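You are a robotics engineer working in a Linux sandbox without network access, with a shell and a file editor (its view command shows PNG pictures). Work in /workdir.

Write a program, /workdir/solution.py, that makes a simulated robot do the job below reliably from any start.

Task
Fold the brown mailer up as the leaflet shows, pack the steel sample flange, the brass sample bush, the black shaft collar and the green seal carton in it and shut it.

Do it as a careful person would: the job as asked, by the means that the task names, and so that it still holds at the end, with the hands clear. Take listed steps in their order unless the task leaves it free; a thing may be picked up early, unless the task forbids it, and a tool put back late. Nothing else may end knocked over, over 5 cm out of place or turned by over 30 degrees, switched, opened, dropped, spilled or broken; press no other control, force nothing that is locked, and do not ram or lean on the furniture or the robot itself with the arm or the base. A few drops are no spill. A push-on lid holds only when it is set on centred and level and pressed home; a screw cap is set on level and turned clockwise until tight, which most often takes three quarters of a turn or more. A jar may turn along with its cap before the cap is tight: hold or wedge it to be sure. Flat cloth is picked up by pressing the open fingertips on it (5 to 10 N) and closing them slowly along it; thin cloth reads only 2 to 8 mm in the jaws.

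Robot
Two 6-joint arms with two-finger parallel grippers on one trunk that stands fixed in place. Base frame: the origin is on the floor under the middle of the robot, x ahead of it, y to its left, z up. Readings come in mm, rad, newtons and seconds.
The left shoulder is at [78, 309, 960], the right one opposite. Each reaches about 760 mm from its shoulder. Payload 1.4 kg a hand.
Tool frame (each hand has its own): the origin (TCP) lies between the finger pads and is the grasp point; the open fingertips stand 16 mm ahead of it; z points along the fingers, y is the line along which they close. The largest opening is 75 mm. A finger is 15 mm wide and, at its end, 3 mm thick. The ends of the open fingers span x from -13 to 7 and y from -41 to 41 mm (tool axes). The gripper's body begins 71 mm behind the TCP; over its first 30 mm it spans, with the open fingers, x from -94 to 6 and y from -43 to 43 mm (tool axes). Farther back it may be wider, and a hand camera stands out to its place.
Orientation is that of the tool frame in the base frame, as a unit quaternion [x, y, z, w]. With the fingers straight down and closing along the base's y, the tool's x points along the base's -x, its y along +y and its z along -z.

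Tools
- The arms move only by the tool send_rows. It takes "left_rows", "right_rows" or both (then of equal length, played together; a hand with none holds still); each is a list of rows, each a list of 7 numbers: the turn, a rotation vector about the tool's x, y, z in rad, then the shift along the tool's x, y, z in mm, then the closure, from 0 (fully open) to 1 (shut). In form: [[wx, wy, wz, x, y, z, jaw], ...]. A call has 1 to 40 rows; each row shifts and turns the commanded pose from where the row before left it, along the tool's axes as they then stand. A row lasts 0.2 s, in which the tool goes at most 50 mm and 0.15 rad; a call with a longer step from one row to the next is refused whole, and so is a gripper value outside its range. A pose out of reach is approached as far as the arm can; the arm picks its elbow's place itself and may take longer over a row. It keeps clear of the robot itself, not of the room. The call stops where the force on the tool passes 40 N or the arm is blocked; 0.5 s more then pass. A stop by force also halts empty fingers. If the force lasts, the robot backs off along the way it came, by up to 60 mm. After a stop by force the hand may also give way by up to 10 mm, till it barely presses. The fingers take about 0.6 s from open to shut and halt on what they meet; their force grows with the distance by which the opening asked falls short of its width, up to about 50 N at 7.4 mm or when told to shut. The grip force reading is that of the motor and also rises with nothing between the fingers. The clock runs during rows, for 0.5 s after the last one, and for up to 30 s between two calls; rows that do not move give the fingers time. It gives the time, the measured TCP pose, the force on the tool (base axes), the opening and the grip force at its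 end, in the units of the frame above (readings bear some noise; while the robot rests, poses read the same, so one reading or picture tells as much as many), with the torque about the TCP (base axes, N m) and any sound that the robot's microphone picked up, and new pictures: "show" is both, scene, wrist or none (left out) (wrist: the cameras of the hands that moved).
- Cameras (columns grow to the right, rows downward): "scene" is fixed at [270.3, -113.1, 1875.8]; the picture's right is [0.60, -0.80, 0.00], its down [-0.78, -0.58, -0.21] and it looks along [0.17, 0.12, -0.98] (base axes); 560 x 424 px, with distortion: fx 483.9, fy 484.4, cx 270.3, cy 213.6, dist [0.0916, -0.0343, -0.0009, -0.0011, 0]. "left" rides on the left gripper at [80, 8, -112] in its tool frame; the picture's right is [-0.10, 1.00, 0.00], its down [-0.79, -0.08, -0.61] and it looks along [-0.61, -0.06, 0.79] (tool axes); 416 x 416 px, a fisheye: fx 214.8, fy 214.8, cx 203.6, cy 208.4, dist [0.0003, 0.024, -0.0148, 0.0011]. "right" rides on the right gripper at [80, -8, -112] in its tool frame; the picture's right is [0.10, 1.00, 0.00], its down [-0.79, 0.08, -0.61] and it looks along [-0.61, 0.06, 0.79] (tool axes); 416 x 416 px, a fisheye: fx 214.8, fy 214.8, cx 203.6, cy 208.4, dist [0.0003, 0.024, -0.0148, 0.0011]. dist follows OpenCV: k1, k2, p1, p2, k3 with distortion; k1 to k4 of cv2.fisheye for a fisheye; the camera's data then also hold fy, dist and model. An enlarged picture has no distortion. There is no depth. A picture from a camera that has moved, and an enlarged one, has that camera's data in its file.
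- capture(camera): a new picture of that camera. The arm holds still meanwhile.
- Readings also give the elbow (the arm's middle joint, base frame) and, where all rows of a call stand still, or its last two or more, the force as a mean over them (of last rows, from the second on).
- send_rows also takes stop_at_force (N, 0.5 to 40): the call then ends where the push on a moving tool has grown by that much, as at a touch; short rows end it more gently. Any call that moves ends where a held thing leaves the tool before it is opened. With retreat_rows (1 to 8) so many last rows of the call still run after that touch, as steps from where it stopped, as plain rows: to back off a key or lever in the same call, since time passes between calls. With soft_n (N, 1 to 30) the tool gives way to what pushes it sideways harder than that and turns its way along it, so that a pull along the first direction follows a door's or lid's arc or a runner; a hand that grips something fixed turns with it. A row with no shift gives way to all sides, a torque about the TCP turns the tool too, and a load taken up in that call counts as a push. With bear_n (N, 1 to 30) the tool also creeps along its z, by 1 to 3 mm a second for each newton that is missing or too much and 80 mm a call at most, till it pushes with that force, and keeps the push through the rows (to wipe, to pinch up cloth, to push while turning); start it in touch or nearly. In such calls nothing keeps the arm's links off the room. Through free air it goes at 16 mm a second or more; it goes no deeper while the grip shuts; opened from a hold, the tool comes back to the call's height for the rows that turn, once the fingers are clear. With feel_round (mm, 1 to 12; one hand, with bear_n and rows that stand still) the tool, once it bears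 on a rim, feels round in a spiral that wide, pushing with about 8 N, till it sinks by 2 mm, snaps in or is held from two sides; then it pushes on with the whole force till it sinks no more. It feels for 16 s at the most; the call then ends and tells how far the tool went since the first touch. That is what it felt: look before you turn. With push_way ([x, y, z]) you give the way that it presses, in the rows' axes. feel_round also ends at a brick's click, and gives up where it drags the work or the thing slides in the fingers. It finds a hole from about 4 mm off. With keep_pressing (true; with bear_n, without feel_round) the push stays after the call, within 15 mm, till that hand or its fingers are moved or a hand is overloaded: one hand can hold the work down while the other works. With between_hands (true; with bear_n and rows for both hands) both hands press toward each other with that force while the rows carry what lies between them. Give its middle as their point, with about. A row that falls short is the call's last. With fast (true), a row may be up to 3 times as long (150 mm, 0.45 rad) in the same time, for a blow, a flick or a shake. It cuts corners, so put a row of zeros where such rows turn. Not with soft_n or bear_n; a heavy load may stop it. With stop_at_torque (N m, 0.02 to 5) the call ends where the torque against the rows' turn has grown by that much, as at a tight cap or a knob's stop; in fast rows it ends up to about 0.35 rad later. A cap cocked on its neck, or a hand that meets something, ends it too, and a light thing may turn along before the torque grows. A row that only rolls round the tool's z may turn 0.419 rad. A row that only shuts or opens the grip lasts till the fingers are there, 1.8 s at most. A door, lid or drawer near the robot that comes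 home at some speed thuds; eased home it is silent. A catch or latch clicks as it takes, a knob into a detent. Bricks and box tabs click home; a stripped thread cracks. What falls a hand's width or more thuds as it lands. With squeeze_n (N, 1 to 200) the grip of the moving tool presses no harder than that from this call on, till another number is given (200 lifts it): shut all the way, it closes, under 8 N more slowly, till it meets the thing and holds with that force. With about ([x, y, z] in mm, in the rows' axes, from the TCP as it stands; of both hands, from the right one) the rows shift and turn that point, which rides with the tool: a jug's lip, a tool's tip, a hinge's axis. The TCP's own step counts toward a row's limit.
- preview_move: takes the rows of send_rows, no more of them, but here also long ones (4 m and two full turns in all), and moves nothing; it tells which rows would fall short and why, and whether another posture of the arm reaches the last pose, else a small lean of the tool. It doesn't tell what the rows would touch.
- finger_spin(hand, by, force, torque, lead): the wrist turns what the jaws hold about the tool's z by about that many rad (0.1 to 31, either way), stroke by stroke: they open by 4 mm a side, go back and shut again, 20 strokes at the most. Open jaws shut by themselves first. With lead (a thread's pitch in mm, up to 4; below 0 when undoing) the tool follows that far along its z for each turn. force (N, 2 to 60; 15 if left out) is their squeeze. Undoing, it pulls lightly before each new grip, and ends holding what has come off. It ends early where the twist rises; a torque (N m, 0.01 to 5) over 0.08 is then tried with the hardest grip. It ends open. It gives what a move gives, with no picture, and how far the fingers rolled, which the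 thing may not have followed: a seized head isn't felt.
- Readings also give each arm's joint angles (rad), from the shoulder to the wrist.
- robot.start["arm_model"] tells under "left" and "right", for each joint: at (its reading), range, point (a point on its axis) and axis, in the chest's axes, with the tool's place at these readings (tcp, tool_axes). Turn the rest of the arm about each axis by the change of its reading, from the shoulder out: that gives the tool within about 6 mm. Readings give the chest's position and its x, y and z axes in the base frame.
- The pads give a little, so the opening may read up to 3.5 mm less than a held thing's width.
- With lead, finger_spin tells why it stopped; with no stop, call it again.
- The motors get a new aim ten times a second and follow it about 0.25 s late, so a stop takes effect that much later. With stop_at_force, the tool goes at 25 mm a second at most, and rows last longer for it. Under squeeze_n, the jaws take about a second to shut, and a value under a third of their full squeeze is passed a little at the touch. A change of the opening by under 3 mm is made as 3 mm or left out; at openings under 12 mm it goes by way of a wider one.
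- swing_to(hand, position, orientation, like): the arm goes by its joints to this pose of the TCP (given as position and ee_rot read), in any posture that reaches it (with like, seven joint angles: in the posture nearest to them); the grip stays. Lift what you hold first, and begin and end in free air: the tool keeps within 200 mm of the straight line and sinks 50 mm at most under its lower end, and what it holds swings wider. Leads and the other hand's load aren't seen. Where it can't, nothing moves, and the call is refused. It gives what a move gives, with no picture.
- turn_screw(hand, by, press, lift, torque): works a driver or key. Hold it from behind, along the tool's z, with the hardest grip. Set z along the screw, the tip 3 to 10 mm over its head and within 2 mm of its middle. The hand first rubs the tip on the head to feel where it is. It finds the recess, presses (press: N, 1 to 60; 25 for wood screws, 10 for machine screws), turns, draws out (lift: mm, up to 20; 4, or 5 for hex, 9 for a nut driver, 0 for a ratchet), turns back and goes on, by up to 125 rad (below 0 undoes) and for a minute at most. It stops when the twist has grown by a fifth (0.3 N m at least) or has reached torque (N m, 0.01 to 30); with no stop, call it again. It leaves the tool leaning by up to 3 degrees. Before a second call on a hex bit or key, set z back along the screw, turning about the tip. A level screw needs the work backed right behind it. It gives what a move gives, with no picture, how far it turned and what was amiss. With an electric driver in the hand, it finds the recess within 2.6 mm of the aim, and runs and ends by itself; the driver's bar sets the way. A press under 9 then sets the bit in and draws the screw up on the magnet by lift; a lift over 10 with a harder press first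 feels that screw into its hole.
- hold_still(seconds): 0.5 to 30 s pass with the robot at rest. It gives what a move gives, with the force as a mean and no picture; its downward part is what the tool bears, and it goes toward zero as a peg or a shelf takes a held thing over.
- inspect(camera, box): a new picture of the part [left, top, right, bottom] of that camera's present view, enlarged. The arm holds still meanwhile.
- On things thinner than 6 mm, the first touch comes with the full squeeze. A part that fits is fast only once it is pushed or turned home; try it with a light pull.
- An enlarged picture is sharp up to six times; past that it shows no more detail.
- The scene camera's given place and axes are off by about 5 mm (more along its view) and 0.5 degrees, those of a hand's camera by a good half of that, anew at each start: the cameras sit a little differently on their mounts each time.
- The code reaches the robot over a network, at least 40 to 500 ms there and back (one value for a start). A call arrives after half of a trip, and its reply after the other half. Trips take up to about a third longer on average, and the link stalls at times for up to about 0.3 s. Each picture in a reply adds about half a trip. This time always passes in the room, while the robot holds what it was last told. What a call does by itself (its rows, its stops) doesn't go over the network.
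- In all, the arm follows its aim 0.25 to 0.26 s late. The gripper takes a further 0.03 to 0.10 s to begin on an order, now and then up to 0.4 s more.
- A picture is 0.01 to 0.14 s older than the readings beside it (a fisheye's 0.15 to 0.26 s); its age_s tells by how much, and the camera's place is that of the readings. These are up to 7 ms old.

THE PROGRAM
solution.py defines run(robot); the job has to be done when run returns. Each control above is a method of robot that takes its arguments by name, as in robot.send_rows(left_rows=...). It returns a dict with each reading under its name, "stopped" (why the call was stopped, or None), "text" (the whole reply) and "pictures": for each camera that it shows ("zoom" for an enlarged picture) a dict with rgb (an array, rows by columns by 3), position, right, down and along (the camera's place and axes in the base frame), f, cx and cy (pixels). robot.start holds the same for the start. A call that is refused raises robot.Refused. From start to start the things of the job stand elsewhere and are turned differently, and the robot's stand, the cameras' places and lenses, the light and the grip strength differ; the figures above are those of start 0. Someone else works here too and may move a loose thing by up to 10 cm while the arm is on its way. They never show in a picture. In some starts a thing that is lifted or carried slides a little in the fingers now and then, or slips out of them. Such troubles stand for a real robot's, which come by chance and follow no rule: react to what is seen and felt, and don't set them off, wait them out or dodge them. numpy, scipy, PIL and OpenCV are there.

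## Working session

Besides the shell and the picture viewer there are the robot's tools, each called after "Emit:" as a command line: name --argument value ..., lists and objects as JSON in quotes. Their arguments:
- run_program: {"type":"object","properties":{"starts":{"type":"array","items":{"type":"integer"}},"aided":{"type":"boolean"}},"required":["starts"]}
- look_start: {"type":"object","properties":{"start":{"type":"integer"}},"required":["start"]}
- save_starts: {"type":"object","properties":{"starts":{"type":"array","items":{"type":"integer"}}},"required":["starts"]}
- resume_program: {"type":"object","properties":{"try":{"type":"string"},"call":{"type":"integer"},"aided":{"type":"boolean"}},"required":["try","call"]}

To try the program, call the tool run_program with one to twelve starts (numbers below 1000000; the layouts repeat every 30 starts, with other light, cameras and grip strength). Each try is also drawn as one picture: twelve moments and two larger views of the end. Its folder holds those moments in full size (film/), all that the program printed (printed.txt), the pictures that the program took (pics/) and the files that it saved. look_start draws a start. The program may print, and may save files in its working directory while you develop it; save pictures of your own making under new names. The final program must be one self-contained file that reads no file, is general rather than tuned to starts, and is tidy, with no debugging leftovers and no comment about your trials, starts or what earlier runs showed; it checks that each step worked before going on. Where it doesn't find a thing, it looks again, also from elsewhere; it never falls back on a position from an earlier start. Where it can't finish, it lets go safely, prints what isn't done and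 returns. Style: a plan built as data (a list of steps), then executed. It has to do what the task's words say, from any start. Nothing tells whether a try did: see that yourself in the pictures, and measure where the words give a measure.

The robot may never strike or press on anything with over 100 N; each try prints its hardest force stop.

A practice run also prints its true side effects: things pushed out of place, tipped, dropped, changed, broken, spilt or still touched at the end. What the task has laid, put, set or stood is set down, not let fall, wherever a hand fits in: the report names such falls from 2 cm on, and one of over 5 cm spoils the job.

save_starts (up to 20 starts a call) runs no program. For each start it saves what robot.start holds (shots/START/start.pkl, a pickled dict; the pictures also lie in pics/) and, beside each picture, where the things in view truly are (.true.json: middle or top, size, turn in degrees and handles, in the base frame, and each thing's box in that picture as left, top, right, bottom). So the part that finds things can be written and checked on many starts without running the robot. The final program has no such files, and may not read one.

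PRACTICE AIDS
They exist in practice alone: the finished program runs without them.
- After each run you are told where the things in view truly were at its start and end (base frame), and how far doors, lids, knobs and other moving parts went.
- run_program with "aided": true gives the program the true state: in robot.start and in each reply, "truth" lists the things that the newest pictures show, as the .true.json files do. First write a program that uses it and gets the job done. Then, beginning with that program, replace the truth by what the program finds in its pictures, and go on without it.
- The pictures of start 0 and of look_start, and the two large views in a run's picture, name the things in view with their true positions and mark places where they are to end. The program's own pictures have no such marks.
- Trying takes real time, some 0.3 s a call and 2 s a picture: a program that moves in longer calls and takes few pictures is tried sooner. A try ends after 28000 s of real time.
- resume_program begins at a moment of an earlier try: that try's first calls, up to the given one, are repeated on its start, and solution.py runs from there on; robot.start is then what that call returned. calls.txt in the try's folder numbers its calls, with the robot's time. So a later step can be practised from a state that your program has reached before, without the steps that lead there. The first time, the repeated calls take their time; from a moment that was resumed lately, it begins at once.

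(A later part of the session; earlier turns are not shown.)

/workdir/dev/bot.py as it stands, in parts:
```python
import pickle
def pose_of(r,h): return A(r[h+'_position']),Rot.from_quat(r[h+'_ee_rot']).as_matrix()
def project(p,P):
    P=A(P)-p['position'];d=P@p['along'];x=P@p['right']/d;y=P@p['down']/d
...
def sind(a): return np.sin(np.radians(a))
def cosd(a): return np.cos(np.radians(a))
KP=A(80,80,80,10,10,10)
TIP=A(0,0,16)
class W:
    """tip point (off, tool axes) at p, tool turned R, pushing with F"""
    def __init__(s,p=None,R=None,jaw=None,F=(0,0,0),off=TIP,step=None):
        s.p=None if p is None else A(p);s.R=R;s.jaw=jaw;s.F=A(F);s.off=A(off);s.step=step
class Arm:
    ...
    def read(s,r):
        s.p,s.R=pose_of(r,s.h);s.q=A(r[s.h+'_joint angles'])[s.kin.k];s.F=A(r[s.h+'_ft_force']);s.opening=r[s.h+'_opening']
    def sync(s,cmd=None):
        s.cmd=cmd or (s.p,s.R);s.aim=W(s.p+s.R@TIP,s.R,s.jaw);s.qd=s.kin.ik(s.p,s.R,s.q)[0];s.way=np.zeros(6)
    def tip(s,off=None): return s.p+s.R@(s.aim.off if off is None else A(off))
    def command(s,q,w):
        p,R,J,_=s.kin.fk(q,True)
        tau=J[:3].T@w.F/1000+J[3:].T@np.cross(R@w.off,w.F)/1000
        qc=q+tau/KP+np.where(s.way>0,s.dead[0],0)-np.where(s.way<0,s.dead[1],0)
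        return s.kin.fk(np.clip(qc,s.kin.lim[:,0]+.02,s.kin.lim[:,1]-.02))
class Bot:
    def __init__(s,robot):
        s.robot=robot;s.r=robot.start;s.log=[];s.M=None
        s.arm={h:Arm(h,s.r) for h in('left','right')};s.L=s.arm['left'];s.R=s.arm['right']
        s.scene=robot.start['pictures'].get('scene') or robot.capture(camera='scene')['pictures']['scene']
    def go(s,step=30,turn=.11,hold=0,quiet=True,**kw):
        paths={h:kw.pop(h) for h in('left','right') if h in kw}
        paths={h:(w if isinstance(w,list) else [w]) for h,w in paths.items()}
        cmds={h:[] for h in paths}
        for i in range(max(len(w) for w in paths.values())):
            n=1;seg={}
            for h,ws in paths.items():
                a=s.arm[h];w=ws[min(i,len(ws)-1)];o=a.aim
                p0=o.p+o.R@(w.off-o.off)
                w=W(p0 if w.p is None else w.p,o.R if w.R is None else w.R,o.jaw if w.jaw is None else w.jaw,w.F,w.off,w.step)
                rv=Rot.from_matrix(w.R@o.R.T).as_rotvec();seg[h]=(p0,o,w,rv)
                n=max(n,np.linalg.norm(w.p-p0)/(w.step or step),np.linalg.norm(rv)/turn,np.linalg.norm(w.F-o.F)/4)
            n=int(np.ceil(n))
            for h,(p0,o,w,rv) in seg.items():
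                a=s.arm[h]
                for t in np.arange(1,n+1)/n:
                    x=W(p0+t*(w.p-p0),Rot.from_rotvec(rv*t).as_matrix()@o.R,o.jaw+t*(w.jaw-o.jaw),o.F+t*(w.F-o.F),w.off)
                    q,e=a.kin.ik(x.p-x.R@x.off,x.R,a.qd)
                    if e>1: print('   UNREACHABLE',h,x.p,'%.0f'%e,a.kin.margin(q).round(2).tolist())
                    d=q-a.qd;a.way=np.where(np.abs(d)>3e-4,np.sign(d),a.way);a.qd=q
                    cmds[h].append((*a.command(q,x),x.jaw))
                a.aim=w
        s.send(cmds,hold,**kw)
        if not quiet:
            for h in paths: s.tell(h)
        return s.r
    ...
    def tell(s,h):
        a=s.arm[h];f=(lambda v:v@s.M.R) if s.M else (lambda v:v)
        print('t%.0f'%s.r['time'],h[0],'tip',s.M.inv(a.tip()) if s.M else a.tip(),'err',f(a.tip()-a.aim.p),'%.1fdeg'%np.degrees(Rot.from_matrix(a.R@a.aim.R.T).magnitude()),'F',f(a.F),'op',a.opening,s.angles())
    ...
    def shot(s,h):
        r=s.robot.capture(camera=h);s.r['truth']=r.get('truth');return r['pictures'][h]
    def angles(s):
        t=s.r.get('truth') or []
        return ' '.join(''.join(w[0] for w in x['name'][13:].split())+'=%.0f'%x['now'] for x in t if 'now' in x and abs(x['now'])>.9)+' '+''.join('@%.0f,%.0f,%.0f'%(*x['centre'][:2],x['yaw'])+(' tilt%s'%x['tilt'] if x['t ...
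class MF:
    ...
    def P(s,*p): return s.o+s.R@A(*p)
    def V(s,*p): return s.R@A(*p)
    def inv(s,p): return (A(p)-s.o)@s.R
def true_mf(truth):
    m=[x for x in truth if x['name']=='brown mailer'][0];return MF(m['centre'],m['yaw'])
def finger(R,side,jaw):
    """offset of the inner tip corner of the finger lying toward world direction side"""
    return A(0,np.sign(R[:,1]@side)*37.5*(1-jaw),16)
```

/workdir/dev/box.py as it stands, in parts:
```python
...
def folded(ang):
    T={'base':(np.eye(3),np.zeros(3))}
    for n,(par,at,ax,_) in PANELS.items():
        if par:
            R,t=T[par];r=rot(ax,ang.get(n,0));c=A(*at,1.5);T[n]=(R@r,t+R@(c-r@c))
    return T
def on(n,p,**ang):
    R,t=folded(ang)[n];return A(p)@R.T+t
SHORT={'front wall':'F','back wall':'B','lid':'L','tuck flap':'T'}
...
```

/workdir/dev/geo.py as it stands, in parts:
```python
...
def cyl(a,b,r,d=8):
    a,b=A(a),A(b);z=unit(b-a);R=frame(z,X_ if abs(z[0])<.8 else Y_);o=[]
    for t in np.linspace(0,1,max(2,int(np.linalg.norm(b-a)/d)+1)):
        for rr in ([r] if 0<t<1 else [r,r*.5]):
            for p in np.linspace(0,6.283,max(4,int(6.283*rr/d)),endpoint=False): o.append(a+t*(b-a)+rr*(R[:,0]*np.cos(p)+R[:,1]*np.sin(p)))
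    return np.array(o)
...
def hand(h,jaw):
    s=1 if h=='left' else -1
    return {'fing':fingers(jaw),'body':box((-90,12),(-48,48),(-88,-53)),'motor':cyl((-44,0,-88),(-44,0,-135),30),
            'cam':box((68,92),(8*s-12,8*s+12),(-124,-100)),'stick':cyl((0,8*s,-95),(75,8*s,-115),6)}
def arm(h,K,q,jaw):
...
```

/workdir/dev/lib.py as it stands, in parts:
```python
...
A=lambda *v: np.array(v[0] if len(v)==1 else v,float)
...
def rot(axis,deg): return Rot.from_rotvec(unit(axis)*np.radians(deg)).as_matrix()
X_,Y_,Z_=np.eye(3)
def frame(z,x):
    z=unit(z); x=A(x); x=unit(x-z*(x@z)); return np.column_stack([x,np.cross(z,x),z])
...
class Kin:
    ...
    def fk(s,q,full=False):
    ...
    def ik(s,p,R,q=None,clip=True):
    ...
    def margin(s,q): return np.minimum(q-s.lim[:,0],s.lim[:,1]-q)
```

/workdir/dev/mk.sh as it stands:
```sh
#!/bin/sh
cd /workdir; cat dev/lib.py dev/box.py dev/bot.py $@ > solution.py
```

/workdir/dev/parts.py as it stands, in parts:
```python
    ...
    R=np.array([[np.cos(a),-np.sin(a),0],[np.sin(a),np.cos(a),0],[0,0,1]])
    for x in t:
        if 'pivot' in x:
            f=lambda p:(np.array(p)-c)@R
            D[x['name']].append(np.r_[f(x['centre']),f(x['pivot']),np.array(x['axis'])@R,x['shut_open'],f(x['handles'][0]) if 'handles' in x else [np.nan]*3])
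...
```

```bash
cd /workdir; python3 - <<'E'
import re
s=open('dev/bot.py').read()
s=s.replace("""        return ' '.join(''.join(w[0] for w in x['name'][13:].split())+'=%.0f'%x['now']""","""        for x in t:
            if 'now' in x: s.ang[SHORT[x['name'][13:]]]=x['now']
        return ' '.join(SHORT[x['name'][13:]]+'=%.0f'%x['now']""")
s=s.replace("s.log=[];s.M=None","s.log=[];s.M=None;s.ang={}")
s+='''
def pose(M,az,lean,cam):
    """fingers lean degrees from straight down, pointing toward az; camera toward cam (degrees from u toward v)"""
    return M.R@rot((sind(az),-cosd(az),0),lean)@frame((0,0,-1),(cosd(cam),sind(cam),0))
def pose2(M,tu,tv,cam):
    """fingers point tu degrees toward +u and tv degrees toward +v"""
    a,c=np.tan(np.radians([tu,tv]));return pose(M,np.degrees(np.arctan2(c,a)),np.degrees(np.arctan(np.hypot(a,c))),cam)
'''
open('dev/bot.py','w').write(s)
E
cat > dev/t7.py <<'E'
def run(robot):
    import os;print(os.getcwd())
    b=Bot(robot);M=b.M=true_mf(robot.start['truth'])
    Rl=pose2(M,25,0,180)
    j=.5;U=15
    Rr=pose2(M,-5,20,0);off=finger(Rr,M.V(0,-1,0),j)
    b.go(left=[W(M.P(0,62,100),Rl,0),W(M.P(0,62,15))],right=[W(M.P(U,-120,100),Rr,j,off=off),W(M.P(U,-120,15),off=off)])
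    b.go(left=[W(M.P(0,62,4)),W(M.P(0,62,4),F=(0,0,-15))],right=[W(M.P(U,-120,0),off=off),W(M.P(U,-120,0),F=(0,0,-2.5),off=off)],step=8,quiet=False)
    b.go(right=W(M.P(U,-98,0),F=M.V(0,1.5,-2.5),off=off),step=6,quiet=False)
    p=M.inv(b.R.tip());b.shot('right')
    b.go(right=W(M.P(*p),F=M.V(0,7,-2),off=off),step=3,quiet=False)
    for th in (10,25,40,55):
        b.go(right=W(M.P(U,p[1]+58-58*cosd(th),p[2]+58*sind(th)),F=M.V(0,6*cosd(th)+1.5*sind(th),-6*sind(th)+1.5*cosd(th))*(1 if th<30 else .5),off=off),step=5,quiet=False)
    b.shot('right')
    b.go(right=[W(M.P(U,-125,45),off=off)],step=10);b.shot('right');b.tell('right')
    b.go(right=W(M.P(U+20,-120,15),pose2(M,-25,20,0),1),step=10,quiet=False)
    for th in (70,90,100,110,120,135):
        b.go(right=[W(M.P(U+20,*on('F',(0,-51.5-45,-3),F=a)[1:])) for a in range(20,th+1,5)][::-2][::-1],step=12,hold=2,quiet=False)
        b.go(right=W(M.P(U+20,-105,30)),step=15,quiet=False)
    b.shot('right')
    b.r=robot.hold_still(seconds=5);b.tell('right')
E
sh dev/mk.sh dev/t7.py
```

```text
(no output)
```

Emit:
run_program --starts '[14]' --aided true

```text
start 14: the program ran to its end; ended at 59 s after 27 calls; force stops 0; side effects: sample box is still touched; picture: runs/014_start14/film.png
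truly, at the start (base frame, mm): brown mailer middle [414.0, -15.0, 721.0], turned -84.0 degrees; steel sample flange middle [363.0, 288.0, 729.0], turned -167.0 degrees; brown mailer inside top [418.0, -15.0, 723.0], turned -84.0 degrees; brass sample bush middle [500.0, 265.0, 730.0], turned 93.0 degrees; black shaft collar middle [505.0, -233.0, 729.0], turned 64.0 degrees; green seal carton middle [566.0, -346.0, 729.0], turned -19.0 degrees; brown mailer left front ear middle [324.0, 89.0, 721.0], turned to -0.0 degrees (shut 90.0, open 0.0); brown mailer left outer wall middle [402.0, 107.0, 721.0], turned to -0.0 degrees (shut 90.0, open 0.0); brown mailer left wall top middle [398.0, 139.0, 721.0], turned to -0.0 degrees (shut 90.0, open 0.0); brown mailer left inner wall middle [395.0, 170.0, 721.0], turned to -0.0 degrees (shut 90.0, open 0.0); brown mailer front wall middle [334.0, -23.0, 721.0], turned to 0.0 degrees (shut 90.0, open 0.0); brown mailer left back ear middle [481.0, 105.0, 721.0], turned to 0.0 degrees (shut 90.0, open 0.0); brown mailer back wall middle [494.0, -7.0, 721.0], turned to -0.0 degrees (shut 90.0, open 0.0); brown mailer right front ear middle [347.0, -135.0, 721.0], turned to -0.0 degrees (shut 90.0, open 0.0); brown mailer left lid wing middle [563.0, 104.0, 721.0], turned to 0.0 degrees (shut 90.0, open 0.0); brown mailer right outer wall middle [427.0, -137.0, 721.0], turned to -0.0 degrees (shut 90.0, open 0.0)
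truly, at the end (base frame, mm): brown mailer middle [414.0, -15.0, 721.0], turned -84.0 degrees; steel sample flange middle [363.0, 288.0, 729.0], turned -167.0 degrees; brown mailer inside top [418.0, -15.0, 723.0], turned -84.0 degrees; brass sample bush middle [500.0, 265.0, 730.0], turned 93.0 degrees; black shaft collar middle [505.0, -233.0, 729.0], turned 64.0 degrees; green seal carton middle [566.0, -346.0, 729.0], turned -19.0 degrees; brown mailer back wall middle [494.0, -7.0, 721.0], turned to 0.0 degrees (shut 90.0, open 0.0); brown mailer front wall middle [334.0, -23.0, 721.0], turned to 0.0 degrees (shut 90.0, open 0.0); brown mailer right front ear middle [347.0, -135.0, 722.0], turned to 0.0 degrees (shut 90.0, open 0.0); brown mailer lid middle [573.0, 1.0, 722.0], turned to -0.0 degrees (shut 90.0, open 0.0); brown mailer left back ear middle [481.0, 105.0, 722.0], turned to 0.0 degrees (shut 90.0, open 0.0); brown mailer right back ear middle [504.0, -119.0, 722.0], turned to 0.0 degrees (shut 90.0, open 0.0); brown mailer left outer wall middle [402.0, 107.0, 721.0], turned to 0.0 degrees (shut 90.0, open 0.0); brown mailer left lid wing middle [563.0, 104.0, 721.0], turned to 0.0 degrees (shut 90.0, open 0.0); brown mailer right outer wall middle [427.0, -137.0, 721.0], turned to 0.0 degrees (shut 90.0, open 0.0); brown mailer right lid wing middle [583.0, -101.0, 722.0], turned to -0.0 degrees (shut 90.0, open 0.0)
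truly, parts that move: brown mailer left front ear turns from 90 (shut) to 0 (open) degrees: -0 at the start, -0 to -0 on the way, 0 at the end; brown mailer left outer wall turns from 90 (shut) to 0 (open) degrees: -0 at the start, -0 to -0 on the way, 0 at the end; brown mailer left wall top turns from 90 (shut) to 0 (open) degrees: -0 at the start, -0 to -0 on the way, -0 at the end; brown mailer left inner wall turns from 90 (shut) to 0 (open) degrees: -0 at the start, -0 to -0 on the way, -0 at the end; brown mailer front wall turns from 90 (shut) to 0 (open) degrees: 0 at the start, 0 to 0 on the way, 0 at the end; brown mailer left back ear turns from 90 (shut) to 0 (open) degrees: 0 at the start, 0 to 0 on the way, 0 at the end; brown mailer back wall turns from 90 (shut) to 0 (open) degrees: -0 at the start, -0 to -0 on the way, 0 at the end; brown mailer right front ear turns from 90 (shut) to 0 (open) degrees: -0 at the start, -0 to -0 on the way, 0 at the end
/workdir/runs/014_start14
t7 l tip [-6.1 58.2  2.2] err [-6.1 -3.8 -1.8] 1.3deg F [-1.4 -0.4 16.4] op 74.8  @414,-15,-84
t7 r tip [  16.3 -121.4    0.9] err [ 1.3 -1.4  0.9] 0.5deg F [ 0.9 -2.7 10.3] op 37.8  @414,-15,-84
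t8 r tip [  16.6 -119.4    1.2] err [  1.6 -21.4   1.2] 4.4deg F [ 1.2 -8.7  9.1] op 38.2  @414,-15,-84
t12 r tip [  3.6 -82.   18.2] err [-13.   37.4  17. ] 9.1deg F [-2.2  1.  -1.8] op 38.0  @414,-15,-84
t13 r tip [ -0.6 -79.4  31.7] err [-15.6  39.1  20.5] 9.2deg F [-0.   0.8 -1.7] op 38.0  @414,-15,-84
t14 r tip [  3.2 -79.8  40.8] err [-11.8  34.2  15.1] 7.9deg F [ 0.3  0.4 -1.7] op 38.0  @414,-15,-84
t16 r tip [ 10.  -91.6  45. ] err [-5.  14.2  6.6] 3.2deg F [ 1.4 -0.8 -0.5] op 38.0  @414,-15,-84
t18 r tip [ 11.3 -83.6  52.7] err [-3.7 11.   4. ] 2.5deg F [ 0.6 -0.4 -0.3] op 38.0  @414,-15,-84
t20 r tip [  14.6 -124.7   45.9] err [-0.4  0.3  0.9] 0.5deg F [ 0.3  0.9 -0.8] op 38.0  @414,-15,-84
t22 r tip [  34.4 -122.1   14.3] err [-0.6 -2.1 -0.7] 0.2deg F [-0.5 -0.2  1.1] op 0.0  @414,-15,-84
t25 r tip [ 33.6 -70.1  45.2] err [-1.4  1.   2.9] 0.3deg F [-0.  -0.1 -1.5] op 0.0  @414,-15,-84
t26 r tip [  34.7 -106.    31.8] err [-0.3 -1.   1.8] 0.2deg F [-0.8  0.8 -1. ] op 0.0  @414,-15,-84
t29 r tip [ 33.3 -54.8  47.4] err [-1.7  1.2  0.9] 0.2deg F [ 1.  -2.4 -0.3] op 0.0  @414,-15,-84
t31 r tip [  32.7 -105.2   30.5] err [-2.3 -0.2  0.5] 0.3deg F [-0.8  1.3 -0.5] op 0.0  @414,-15,-84
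t34 r tip [ 34.5 -48.5  45.7] err [-0.5 -0.4 -0.9] 0.3deg F [ 0.3 -0.8  0. ] op 0.0  @414,-15,-84
t36 r tip [  35.1 -106.4   31.5] err [ 0.1 -1.4  1.5] 0.2deg F [-0.6  1.6 -0.9] op 0.0  @414,-15,-84
t39 r tip [ 33.1 -41.   46.7] err [-1.9 -0.6  1.4] 0.1deg F [ 0.7 -0.6  0.1] op 0.0  @414,-15,-84
t41 r tip [  33.8 -106.2   31.1] err [-1.2 -1.2  1.1] 0.2deg F [ 0.3  0.7 -0.2] op 0.0  @414,-15,-84
t45 r tip [ 33.4 -32.8  43.6] err [-1.6  0.1  0.9] 0.0deg F [ 1.2 -1.2  0.3] op 0.0  @414,-15,-84
t46 r tip [  34.9 -106.2   31.7] err [-0.1 -1.2  1.7] 0.3deg F [-0.5  2.1 -1.9] op 0.0  @414,-15,-84
t50 r tip [ 33.1 -20.8  38.4] err [-1.9  2.1  1.9] 0.3deg F [ 0.3 -1.6  0. ] op 0.0  @414,-15,-84
t52 r tip [  33.6 -106.9   30.8] err [-1.4 -1.9  0.8] 0.2deg F [-1.1  2.7 -1.6] op 0.0  @414,-15,-84
t59 r tip [  33.6 -106.9   30.8] err [-1.4 -1.9  0.8] 0.2deg F [-1.1  2.7 -1.6] op 0.0  @414,-15,-84
```

```bash
cd /workdir
cat >> dev/bot.py <<'E'
def ramp(p,F0,F1,n,off): return [W(p,F=A(F0)+(A(F1)-A(F0))*t,off=off) for t in np.arange(1,n+1)/n]
def edge_lift(b,h,edge,d,R,j,L,angs,push=9,gap=7):
    a=b.arm[h];off=finger(R,-d,j);p=edge-d*gap;g=lambda w,**k:b.go(**{h:w},**k)
    g([W(p+Z_*60,R,j,off=off),W(p+Z_*15,off=off)])
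    g([W(p,off=off),W(p,F=-Z_*4,off=off)],step=8,quiet=False)
    p=a.tip()
    g([W(p,F=d*push-Z_*(push+1),off=off)]+ramp(p,d*push-Z_*(push+1),d*push-Z_*4,6,off),quiet=False,hold=1)
    p=a.tip()
    g(ramp(p,d*push-Z_*4,d*push-Z_*1,3,off),quiet=False)
    p=a.tip()
    for th in angs:
        t=-Z_*sind(th)+d*cosd(th);n=Z_*cosd(th)+d*sind(th)
        g(W(p+d*L*(1-cosd(th))+Z_*L*sind(th),F=t*push*(.9 if th<30 else .5)+n*1.5,off=off),step=4,quiet=False)
    return off
E
cat > dev/t7.py <<'E'
def run(robot):
    b=Bot(robot);M=b.M=true_mf(robot.start['truth'])
    Rl=pose2(M,25,0,180)
    j=.5;U=20
    b.go(left=[W(M.P(5,62,100),Rl,0),W(M.P(5,62,15))])
    b.go(left=[W(M.P(5,62,4)),W(M.P(5,62,4),F=(0,0,-15))],step=8,quiet=False)
    off=edge_lift(b,'right',M.P(U,-109,0),M.V(0,1,0),pose2(M,0,20,0),j,58,(10,25,40,55))
    b.shot('right')
    b.go(right=[W(M.P(U,-125,45),off=off)],step=10);b.tell('right')
    if b.ang.get('F',0)<15: return
    b.go(right=W(M.P(U+20,-120,10),pose2(M,-25,20,0),1),step=10,quiet=False)
    for th in (70,90,100,110,120,135):
        b.go(right=[W(M.P(U+20,*on('F',(0,-51.5-45,-3),F=a)[1:])) for a in range(20,th+1,5)][::-2][::-1],step=12,hold=2,quiet=False)
        b.go(right=W(M.P(U+20,-105,25)),step=15,quiet=False)
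    b.shot('right')
    b.r=robot.hold_still(seconds=5);b.tell('right')
E
sh dev/mk.sh dev/t7.py
```

```text
(no output)
```

Emit:
run_program --starts '[14]' --aided true

```text
start 14: the program ran to its end; ended at 24 s after 12 calls; force stops 0; side effects: sample box is still touched; picture: runs/015_start14/film.png
truly, at the start (base frame, mm): brown mailer middle [414.0, -15.0, 721.0], turned -84.0 degrees; steel sample flange middle [363.0, 288.0, 729.0], turned -167.0 degrees; brown mailer inside top [418.0, -15.0, 723.0], turned -84.0 degrees; brass sample bush middle [500.0, 265.0, 730.0], turned 93.0 degrees; black shaft collar middle [505.0, -233.0, 729.0], turned 64.0 degrees; green seal carton middle [566.0, -346.0, 729.0], turned -19.0 degrees; brown mailer left front ear middle [324.0, 89.0, 721.0], turned to -0.0 degrees (shut 90.0, open 0.0); brown mailer left outer wall middle [402.0, 107.0, 721.0], turned to -0.0 degrees (shut 90.0, open 0.0); brown mailer left wall top middle [398.0, 139.0, 721.0], turned to -0.0 degrees (shut 90.0, open 0.0); brown mailer left inner wall middle [395.0, 170.0, 721.0], turned to -0.0 degrees (shut 90.0, open 0.0); brown mailer front wall middle [334.0, -23.0, 721.0], turned to 0.0 degrees (shut 90.0, open 0.0); brown mailer left back ear middle [481.0, 105.0, 721.0], turned to 0.0 degrees (shut 90.0, open 0.0); brown mailer back wall middle [494.0, -7.0, 721.0], turned to -0.0 degrees (shut 90.0, open 0.0); brown mailer right front ear middle [347.0, -135.0, 721.0], turned to -0.0 degrees (shut 90.0, open 0.0); brown mailer left lid wing middle [563.0, 104.0, 721.0], turned to 0.0 degrees (shut 90.0, open 0.0); brown mailer right outer wall middle [427.0, -137.0, 721.0], turned to -0.0 degrees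 (shut 90.0, open 0.0)
truly, at the end (base frame, mm): brown mailer middle [414.0, -15.0, 721.0], turned -84.0 degrees; steel sample flange middle [363.0, 288.0, 729.0], turned -167.0 degrees; brown mailer inside top [418.0, -15.0, 723.0], turned -84.0 degrees; brass sample bush middle [500.0, 265.0, 730.0], turned 93.0 degrees; black shaft collar middle [505.0, -233.0, 729.0], turned 64.0 degrees; green seal carton middle [566.0, -346.0, 729.0], turned -19.0 degrees; brown mailer back wall middle [495.0, -7.0, 722.0], turned to 0.1 degrees (shut 90.0, open 0.0); brown mailer front wall middle [335.0, -23.0, 721.0], turned to -0.0 degrees (shut 90.0, open 0.0); brown mailer lid middle [573.0, 1.0, 722.0], turned to -0.0 degrees (shut 90.0, open 0.0); brown mailer right back ear middle [504.0, -119.0, 722.0], turned to 0.0 degrees (shut 90.0, open 0.0); brown mailer right front ear middle [347.0, -135.0, 722.0], turned to 0.0 degrees (shut 90.0, open 0.0); brown mailer left back ear middle [482.0, 105.0, 722.0], turned to 0.0 degrees (shut 90.0, open 0.0); brown mailer right outer wall middle [427.0, -137.0, 722.0], turned to 0.1 degrees (shut 90.0, open 0.0); brown mailer left outer wall middle [402.0, 107.0, 721.0], turned to 0.0 degrees (shut 90.0, open 0.0); brown mailer right lid wing middle [584.0, -101.0, 722.0], turned to -0.0 degrees (shut 90.0, open 0.0); brown mailer left lid wing middle [563.0, 104.0, 722.0], turned to -0.0 degrees (shut 90.0, open 0.0)
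truly, parts that move: brown mailer left front ear turns from 90 (shut) to 0 (open) degrees: -0 at the start, -0 to -0 on the way, 0 at the end; brown mailer left outer wall turns from 90 (shut) to 0 (open) degrees: -0 at the start, -0 to -0 on the way, 0 at the end; brown mailer left wall top turns from 90 (shut) to 0 (open) degrees: -0 at the start, -0 to -0 on the way, -0 at the end; brown mailer left inner wall turns from 90 (shut) to 0 (open) degrees: -0 at the start, -0 to -0 on the way, -0 at the end; brown mailer front wall turns from 90 (shut) to 0 (open) degrees: 0 at the start, 0 to 0 on the way, -0 at the end; brown mailer left back ear turns from 90 (shut) to 0 (open) degrees: 0 at the start, 0 to 0 on the way, 0 at the end; brown mailer back wall turns from 90 (shut) to 0 (open) degrees: -0 at the start, -0 to 0.1 on the way, 0.1 at the end; brown mailer right front ear turns from 90 (shut) to 0 (open) degrees: -0 at the start, -0 to -0 on the way, 0 at the end
t6 l tip [ 2.6 59.8  2.8] err [-2.4 -2.2 -1.2] 0.6deg F [ 0.2  0.4 15.7] op 74.8  @414,-15,-84
t12 r tip [  20.2 -117.6    0.7] err [ 0.2 -1.6  0.7] 0.3deg F [-0.3 -1.7  7.7] op 37.8  @414,-15,-84
t15 r tip [ 12.9 -93.8   7.6] err [-7.3 23.8  6.9] 6.6deg F [ 0.3  0.1 -1. ] op 38.0  @414,-15,-84
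t16 r tip [ -7.6 -41.2  32.1] err [-20.6  52.5  24.5] 11.7deg F [ 2.8 -1.8 -0.4] op 38.0  @414,-15,-84
   !! right hand out of reach, approached as far as the arm can: row 3 (row 3: the arm would meet the other arm; short by 3.0 mm and 0.0 rad)
t18 r tip [ -6.9 -18.1  45.3] err [0. 0. 0.] 0.0deg F [ 0.3 -1.4  0.2] op 38.0  @414,-15,-84
   !! right hand out of reach, approached as far as the arm can: row 1 (row 1: the arm would meet the other arm; short by 21.0 mm and 0.052 rad)
t19 r tip [ -6.9 -18.   45.4] err [0. 0. 0.] 0.0deg F [ 1.1 -1.2  0.2] op 38.0  @414,-15,-84
   !! right hand out of reach, approached as far as the arm can: row 1 (row 1: the arm would meet the other arm; short by 18.0 mm and 0.017 rad)
t20 r tip [ -6.9 -17.9  45.4] err [0. 0. 0.] 0.0deg F [ 0.7 -1.3 -0.4] op 38.0  @414,-15,-84
   !! right hand out of reach, approached as far as the arm can: row 1 (row 1: the arm would meet the other arm; short by 16.0 mm and 0.017 rad)
t21 r tip [ -6.9 -17.8  45.4] err [0. 0. 0.] 0.0deg F [ 2.2 -1.1  1.3] op 38.0  @414,-15,-84
t24 r tip [  22.3 -125.9   43.3] err [ 2.3 -0.9 -1.7] 0.9deg F [-2.2  1.7 -1.1] op 38.0  @414,-15,-84
```

```bash
cd /workdir; cat > /tmp/k.py <<'E'
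exec(open('/workdir/dev/lib.py').read());exec(open('/workdir/dev/box.py').read());exec(open('/workdir/dev/bot.py').read())
st=pickle.load(open('/workdir/shots/14/start.pkl','rb'))
K={h:Kin(st['arm_model'][h],A(st['chest position'])) for h in('left','right')}
M=MF((414,-15),-84)
def C(h,p,R,off):
    q,e=K[h].ik(p-R@off,R);_,_,J,_=K[h].fk(q,True);Jt=J[:3]+np.cross(J[3:].T,R@off).T
    return M.R.T@(Jt@np.diag(1/KP)@Jt.T/1000)@M.R,e,K[h].margin(q).min()
np.set_printoptions(precision=2)
for name,p,d,R,j in [('front20',(20,-109,0),(0,1,0),pose2(M,0,20,0),.5)]+[('front%d'%t,(20,-109,0),(0,1,0),pose2(M,0,t,0),0) for t in(4,8,12)]+[('side%d'%t,(213,-20,0),(-1,0,0),pose2(M,-t,0,-90),j) for t,j in((25,.7),(8,0),(12,0))]+[('flapside',(77,235,0),(-1,0,0),pose2(M,-10,25,-90),0),('ear',(137,75,0),(-1,0,0),pose2(M,-10,0,-90),0),('wing',(130,170,0),(-1,0,0),pose2(M,-10,15,-90),0)]:
    d=A(d);c,e,m=C('right',M.P(*p),R,finger(R,-M.V(*d),j));k=np.linalg.inv(c)
    print(name,'e%.0f m%.2f'%(e,m),'swing per N',c@d,'Cz',c[2],'Kdd %.2f Kwd %.2f Kww %.2f'%(d@k@d,k[2]@d,k[2,2]))
E
python3 /tmp/k.py
```

```text
front20 e0 m0.99 swing per N [-2.33  6.24  2.24] Cz [-0.93  2.24  2.11] Kdd 0.28 Kwd -0.27 Kww 0.77
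front4 e0 m0.98 swing per N [-2.22  7.6   0.68] Cz [-0.2   0.68  1.88] Kdd 0.15 Kwd -0.05 Kww 0.55
front8 e0 m1.06 swing per N [-2.32  7.48  1.05] Cz [-0.36  1.05  1.84] Kdd 0.16 Kwd -0.08 Kww 0.59
front12 e0 m1.14 swing per N [-2.38  7.29  1.4 ] Cz [-0.52  1.4   1.85] Kdd 0.18 Kwd -0.12 Kww 0.63
side25 e0 m0.89 swing per N [-4.78 -0.63  1.11] Cz [-1.11  0.52  2.36] Kdd 0.24 Kwd -0.12 Kww 0.49
side8 e0 m0.91 swing per N [-5.33  0.37 -0.02] Cz [0.02 0.67 1.96] Kdd 0.19 Kwd 0.00 Kww 0.52
side12 e0 m0.92 swing per N [-5.3   0.18  0.18] Cz [-0.18  0.68  1.95] Kdd 0.19 Kwd -0.02 Kww 0.53
flapside e37 m0.40 swing per N [-8.26  0.12  1.03] Cz [-1.03  4.51  6.05] Kdd 0.13 Kwd -0.03 Kww 0.29
ear e0 m0.52 swing per N [-6.46  0.39  0.36] Cz [-0.36  1.03  3.21] Kdd 0.16 Kwd -0.02 Kww 0.33
wing e3 m0.32 swing per N [-7.6   0.15  0.58] Cz [-0.58  3.17  4.69] Kdd 0.13 Kwd -0.02 Kww 0.29
```

```bash
cd /workdir
python3 - <<'E'
s=open('/workdir/dev/bot.py').read()
i=s.index("    p=a.tip()\n    g([W(p,F=d*push-Z_*(push+1)");k=s.index("    for th in angs:")
s=s[:i]+"""    p=a.tip()+d*gap
    g(ramp(p,d*4-Z_*4,d*push-Z_*4,5,off),quiet=False,hold=2,step=3)
    if (a.tip()-edge)@d>8: print('MISSED');return off
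    p=a.tip()
    g(ramp(p,d*push-Z_*4,d*push-Z_*1,3,off),quiet=False)
    p=a.tip()
"""+s[k:]
open('/workdir/dev/bot.py','w').write(s)
s=open('/workdir/dev/t7.py').read()
s=s.replace("j=.5;U=20","j=0;U=25").replace("pose2(M,0,20,0),j","pose2(M,0,10,0),j").replace("M.P(5,62,","M.P(5,75,")
s=s.replace("b.go(right=[W(M.P(U,-125,45),off=off)],step=10)","b.go(right=[W(M.P(U,-115,60),off=off),W(M.P(U,-115,75),off=off),W(M.P(U,-125,60),jaw=1)],step=10)")
open('/workdir/dev/t7.py','w').write(s)
E
sh dev/mk.sh dev/t7.py
```

```text
(no output)
```

Emit:
run_program --starts '[14]' --aided true

```text
start 14: the program ran to its end; ended at 17 s after 7 calls; force stops 0; side effects: sample box is still touched; picture: runs/016_start14/film.png
truly, at the start (base frame, mm): brown mailer middle [414.0, -15.0, 721.0], turned -84.0 degrees; steel sample flange middle [363.0, 288.0, 729.0], turned -167.0 degrees; brown mailer inside top [418.0, -15.0, 723.0], turned -84.0 degrees; brass sample bush middle [500.0, 265.0, 730.0], turned 93.0 degrees; black shaft collar middle [505.0, -233.0, 729.0], turned 64.0 degrees; green seal carton middle [566.0, -346.0, 729.0], turned -19.0 degrees; brown mailer left front ear middle [324.0, 89.0, 721.0], turned to -0.0 degrees (shut 90.0, open 0.0); brown mailer left outer wall middle [402.0, 107.0, 721.0], turned to -0.0 degrees (shut 90.0, open 0.0); brown mailer left wall top middle [398.0, 139.0, 721.0], turned to -0.0 degrees (shut 90.0, open 0.0); brown mailer left inner wall middle [395.0, 170.0, 721.0], turned to -0.0 degrees (shut 90.0, open 0.0); brown mailer front wall middle [334.0, -23.0, 721.0], turned to 0.0 degrees (shut 90.0, open 0.0); brown mailer left back ear middle [481.0, 105.0, 721.0], turned to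 0.0 degrees (shut 90.0, open 0.0); brown mailer back wall middle [494.0, -7.0, 721.0], turned to -0.0 degrees (shut 90.0, open 0.0); brown mailer right front ear middle [347.0, -135.0, 721.0], turned to -0.0 degrees (shut 90.0, open 0.0); brown mailer left lid wing middle [563.0, 104.0, 721.0], turned to 0.0 degrees (shut 90.0, open 0.0); brown mailer right outer wall middle [427.0, -137.0, 721.0], turned to -0.0 degrees (shut 90.0, open 0.0)
truly, at the end (base frame, mm): brown mailer middle [415.0, -15.0, 721.0], turned -84.0 degrees; steel sample flange middle [363.0, 288.0, 729.0], turned -167.0 degrees; brown mailer inside top [419.0, -15.0, 723.0], turned -84.0 degrees; brass sample bush middle [500.0, 265.0, 730.0], turned 93.0 degrees; black shaft collar middle [505.0, -233.0, 729.0], turned 64.0 degrees; green seal carton middle [566.0, -346.0, 729.0], turned -19.0 degrees; brown mailer back wall middle [495.0, -7.0, 722.0], turned to 0.1 degrees (shut 90.0, open 0.0); brown mailer lid middle [573.0, 1.0, 722.0], turned to 0.0 degrees (shut 90.0, open 0.0); brown mailer front wall middle [335.0, -23.0, 722.0], turned to 1.1 degrees (shut 90.0, open 0.0); brown mailer right back ear middle [505.0, -119.0, 722.0], turned to 0.0 degrees (shut 90.0, open 0.0); brown mailer left back ear middle [482.0, 105.0, 722.0], turned to 0.0 degrees (shut 90.0, open 0.0); brown mailer right front ear middle [347.0, -135.0, 722.0], turned to 0.0 degrees (shut 90.0, open 0.0); brown mailer right lid wing middle [584.0, -101.0, 722.0], turned to -0.0 degrees (shut 90.0, open 0.0); brown mailer left lid wing middle [563.0, 104.0, 722.0], turned to 0.0 degrees (shut 90.0, open 0.0); brown mailer right outer wall middle [427.0, -137.0, 722.0], turned to 0.1 degrees (shut 90.0,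 open 0.0); brown mailer left outer wall middle [402.0, 107.0, 722.0], turned to 0.0 degrees (shut 90.0, open 0.0)
truly, parts that move: brown mailer left front ear turns from 90 (shut) to 0 (open) degrees: -0 at the start, -0 to -0 on the way, 0 at the end; brown mailer left outer wall turns from 90 (shut) to 0 (open) degrees: -0 at the start, -0 to -0 on the way, 0 at the end; brown mailer left wall top turns from 90 (shut) to 0 (open) degrees: -0 at the start, -0 to -0 on the way, -0 at the end; brown mailer left inner wall turns from 90 (shut) to 0 (open) degrees: -0 at the start, -0 to -0 on the way, -0 at the end; brown mailer front wall turns from 90 (shut) to 0 (open) degrees: 0 at the start, 0 to 1.1 on the way, 1.1 at the end; brown mailer left back ear turns from 90 (shut) to 0 (open) degrees: 0 at the start, 0 to 0 on the way, 0 at the end; brown mailer back wall turns from 90 (shut) to 0 (open) degrees: -0 at the start, -0 to 0.1 on the way, 0.1 at the end; brown mailer right front ear turns from 90 (shut) to 0 (open) degrees: -0 at the start, -0 to -0 on the way, 0 at the end
t6 l tip [ 1.8 71.4  2.1] err [-3.2 -3.6 -1.9] 1.0deg F [-2.3 -2.3 17.6] op 74.8  @414,-15,-84
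t12 r tip [  24.  -119.5    0.7] err [-1.  -3.5  0.7] 0.5deg F [-0.2 -0.2  7.5] op 74.8  @414,-15,-84
   !! right hand out of reach, approached as far as the arm can: row 3 (row 3: the arm would meet the other arm; short by 3.0 mm and 0.017 rad)
t14 r tip [ 21.1 -66.9   8.9] err [0. 0. 0.] 0.0deg F [ 0.9 -6.3  2.6] op 75.0  @415,-15,-84
MISSED
   !! right hand out of reach, approached as far as the arm can: row 9 (row 9: the arm would meet the other arm; short by 9.0 mm and 0.0 rad)
t16 r tip [ 19.2 -55.5  76.9] err [0. 0. 0.] 0.0deg F [ 0.1  1.5 -1.8] op 75.0 F=1 @415,-15,-84
```

```bash
cd /workdir; cat > dev/dry.py <<'E'
# dry.py script [start] : kinematic dry run; prints guard margin, hand-hand gap, table/box clearance, joint margin per call
import sys,json
sys.path.insert(0,'/workdir/dev')
for f in('lib','box','bot'): exec(open(f'/workdir/dev/{f}.py').read())
import geo
from matplotlib.path import Path if False else None
E
cat > dev/dry.py <<'E'
# dry.py script [start] : kinematic dry run; prints guard margin, hand-hand gap, table/box clearance, joint margin per call
import sys,json
sys.path.insert(0,'/workdir/dev')
for f in('lib','box','bot'): exec(open(f'/workdir/dev/{f}.py').read())
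import geo
from scipy.spatial import cKDTree
def seg(a,b,n=12): return a+np.linspace(0,1,n)[:,None]*(b-a)
RAD=np.r_[[60]*12,[47]*12,[47]*12]
def links(P): return np.vstack([seg(P[2],P[3]),seg(P[3],P[4]),seg(P[4],P[5])])
def guard(Pa,Pb): return (np.linalg.norm(links(Pa)[:,None]-links(Pb)[None],axis=2)-RAD[:,None]-RAD[None]).min()
_H={}
def cloud(h,jaw):
    k=(h,round(jaw,1))
    if k not in _H: _H[k]=np.vstack(list(geo.hand(h,k[1]).values())+[geo.cyl((-44,0,-135),(-44,0,-200),38)])
    return _H[k]
def panel_gap(P,ang,skip=()):
    """P in mailer frame -> {panel: clearance to its faces}"""
    o={}
    for n,(R,t) in folded(ang).items():
        if n in skip: continue
        Q=(P-t)@R;poly=A(PANELS[n][3]);lo,hi=poly.min(0),poly.max(0)
        Q=Q[(np.abs(Q[:,2])<45)&(Q[:,:2]>lo-40).all(1)&(Q[:,:2]<hi+40).all(1)]
        if not len(Q): continue
        e=np.roll(poly,-1,0)-poly;r=Q[:,None,:2]-poly[None]
        s=np.clip((r*e).sum(2)/(e*e).sum(1),0,1);d=np.linalg.norm(r-s[...,None]*e,axis=2).min(1)
        c=e[:,0]*r[...,1]-e[:,1]*r[...,0];ins=(c>=0).all(1)|(c<=0).all(1)
        o[n]=np.hypot(np.where(ins,0,d),Q[:,2]-1.5).min()-1.5
    return o
class Fake:
    Refused=Exception
    def __init__(s,n):
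        s.start=pickle.load(open(f'/workdir/shots/{n}/start.pkl','rb'))
        s.start['truth']=json.load(open(f'/workdir/shots/{n}/pics/000_scene.true.json'))['things']
    def hold_still(s,**k): return s.start
DRY=True
def _send(s,cmds,hold=0,**kw):
    g=hh=tb=jm=bx=999;pg={}
    for i in range(len(next(iter(cmds.values())))):
        for h,c in cmds.items():
            a=s.arm[h];a.cmd=c[i][:2];a.jaw=c[i][2];a.q=c[i][3];a.p,a.R=a.kin.fk(a.q)
            jm=min(jm,a.kin.margin(a.q).min())
        P={};C={}
        for h,a in s.arm.items():
            qc=a.kin.ik(*a.cmd,a.q)[0];P[h]=a.kin.fk(qc,True)[3];C[h]=a.p+cloud(h,a.jaw)@a.R.T
            if h in cmds:
                cc=a.cmd[0]+cloud(h,a.jaw)@a.cmd[1].T;bx=min(bx,cc[:,0].min(),P[h][3,0]-10)
                body=cloud(h,a.jaw)[:,2]<2;tb=min(tb,C[h][body,2].min()-720)
                if s.M and len(cmds[h][i])>4:
                    for n,d in panel_gap(s.M.inv(C[h][body]),{**s.ang,**cmds[h][i][4]}).items(): pg[n]=min(pg.get(n,99),d)
        g=min(g,guard(P['left'],P['right']));hh=min(hh,cKDTree(C['left'][::3]).query(C['right'][::3],distance_upper_bound=99)[0].min(),99)
    print('  %s guard %.0f hands %.0f table %.0f minx %.0f joint %.2f'%('+'.join(h[0] for h in cmds),g,hh,tb,bx,jm),' '.join('%s:%.0f'%x for x in pg.items() if x[1]<8),'  <<<<' if g<12 or hh<10 or bx<185 or jm<.1 else '')
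Bot.send=_send;Bot.tell=lambda s,h:0;Bot.shot=lambda s,h:0;Bot.zoom=lambda s,*a:0
if __name__=='__main__':
    exec(open(sys.argv[1]).read())
    run(Fake(int(sys.argv[2]) if len(sys.argv)>2 else 14))
E
python3 - <<'E'
s=open('/workdir/dev/bot.py').read()
s=s.replace("def __init__(s,p=None,R=None,jaw=None,F=(0,0,0),off=TIP,step=None):","def __init__(s,p=None,R=None,jaw=None,F=(0,0,0),off=TIP,step=None,**ang):\n        s.ang=ang")
s=s.replace("w.F,w.off,w.step)","w.F,w.off,w.step,**w.ang)")
s=s.replace("cmds[h].append((*a.command(q,x),x.jaw))","cmds[h].append((*a.command(q,x),x.jaw,q,{k:s.ang.get(k,0)+t*(v-s.ang.get(k,0)) for k,v in w.ang.items()}))")
s=s.replace("                a.aim=w\n","                a.aim=w\n                if DRY: s.ang.update(w.ang)\n")
s=s.replace("import pickle\n","import pickle\nDRY=False\n",1)
s=s.replace("s.aim=W(s.p+s.R@TIP,s.R,s.jaw)","off=s.aim.off if hasattr(s,'aim') else TIP;s.aim=W(s.p+s.R@off,s.R,s.jaw,off=off)")
open('/workdir/dev/bot.py','w').write(s)
s=open('/workdir/dev/t7.py').read()
s=s.replace("if b.ang.get('F',0)<15: return","if b.ang.get('F',0)<15 and not DRY: return")
open('/workdir/dev/t7.py','w').write(s)
E
python3 dev/dry.py dev/t7.py | head -14; sed -i 's/pose2(M,25,0,180)/pose2(M,40,10,180)/; s/pose2(M,0,10,0),j/pose2(M,-12,10,0),j/; s/M.P(5,75,/M.P(0,75,/g' dev/t7.py;  python3 dev/dry.py dev/t7.py
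```

```text
  l guard 377 hands 99 table 26 minx 236 joint 0.31  
  l guard 417 hands 99 table 15 minx 393 joint 0.89  
  r guard -21 hands 64 table 29 minx 171 joint 0.15    <<<<
  r guard 3 hands 64 table 14 minx 255 joint 1.10    <<<<
  r guard -31 hands 57 table 14 minx 266 joint 1.11    <<<<
  r guard -34 hands 57 table 14 minx 285 joint 1.11    <<<<
  r guard -39 hands 57 table 17 minx 285 joint 1.08    <<<<
  r guard -41 hands 52 table 27 minx 286 joint 1.03    <<<<
  r guard -40 hands 44 table 41 minx 288 joint 0.98    <<<<
  r guard -43 hands 33 table 54 minx 292 joint 0.93    <<<<
  r guard -35 hands 40 table 64 minx 210 joint 0.88    <<<<
  r guard 32 hands 99 table 18 minx 197 joint 0.49  
  r guard 75 hands 76 table 19 minx 209 joint 0.52  
  r guard 86 hands 87 table 33 minx 209 joint 0.55  
  l guard 377 hands 99 table 16 minx 230 joint 0.34  
  l guard 426 hands 99 table 5 minx 372 joint 1.08 base:2 
  r guard 36 hands 49 table 27 minx 171 joint 0.15    <<<<
  r guard 36 hands 55 table 12 minx 256 joint 0.98  
  r guard 19 hands 49 table 12 minx 270 joint 0.99  
  r guard 19 hands 49 table 12 minx 290 joint 1.01  
  r guard 22 hands 48 table 15 minx 290 joint 1.01  
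  r guard 25 hands 41 table 26 minx 291 joint 1.02  
  r guard 28 hands 32 table 40 minx 293 joint 1.05  
  r guard 26 hands 20 table 52 minx 296 joint 1.10  
  r guard 32 hands 27 table 63 minx 215 joint 0.87  
  r guard 74 hands 99 table 18 minx 197 joint 0.49  
  r guard 102 hands 65 table 19 minx 209 joint 0.52  
  r guard 108 hands 75 table 33 minx 209 joint 0.55  
  r guard 95 hands 53 table 21 minx 221 joint 0.56  
  r guard 102 hands 62 table 33 minx 210 joint 0.55  
  r guard 92 hands 46 table 21 minx 221 joint 0.56  
  r guard 99 hands 54 table 33 minx 210 joint 0.55  
  r guard 90 hands 39 table 21 minx 221 joint 0.56  
  r guard 96 hands 48 table 33 minx 210 joint 0.55  
  r guard 87 hands 31 table 21 minx 221 joint 0.56  
  r guard 94 hands 42 table 33 minx 210 joint 0.55  
  r guard 81 hands 21 table 25 minx 222 joint 0.56  
  r guard 89 hands 31 table 33 minx 210 joint 0.55  
```

```bash
cd /workdir; sed -i 's/pose2(M,40,10,180)/pose2(M,38,0,180)/' dev/t7.py;  python3 dev/dry.py dev/t7.py | head -11; sh dev/mk.sh dev/t7.py
```

```text
  l guard 382 hands 99 table 22 minx 231 joint 0.33  
  l guard 433 hands 99 table 11 minx 382 joint 1.01  
  r guard 41 hands 64 table 27 minx 171 joint 0.15    <<<<
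  r guard 47 hands 65 table 12 minx 256 joint 0.98  
  r guard 25 hands 58 table 12 minx 270 joint 0.99  
  r guard 24 hands 58 table 12 minx 290 joint 1.01  
  r guard 26 hands 57 table 15 minx 290 joint 1.01  
  r guard 28 hands 52 table 26 minx 291 joint 1.02  
  r guard 30 hands 44 table 40 minx 293 joint 1.05  
  r guard 28 hands 33 table 52 minx 296 joint 1.10  
  r guard 34 hands 40 table 63 minx 215 joint 0.87  
```

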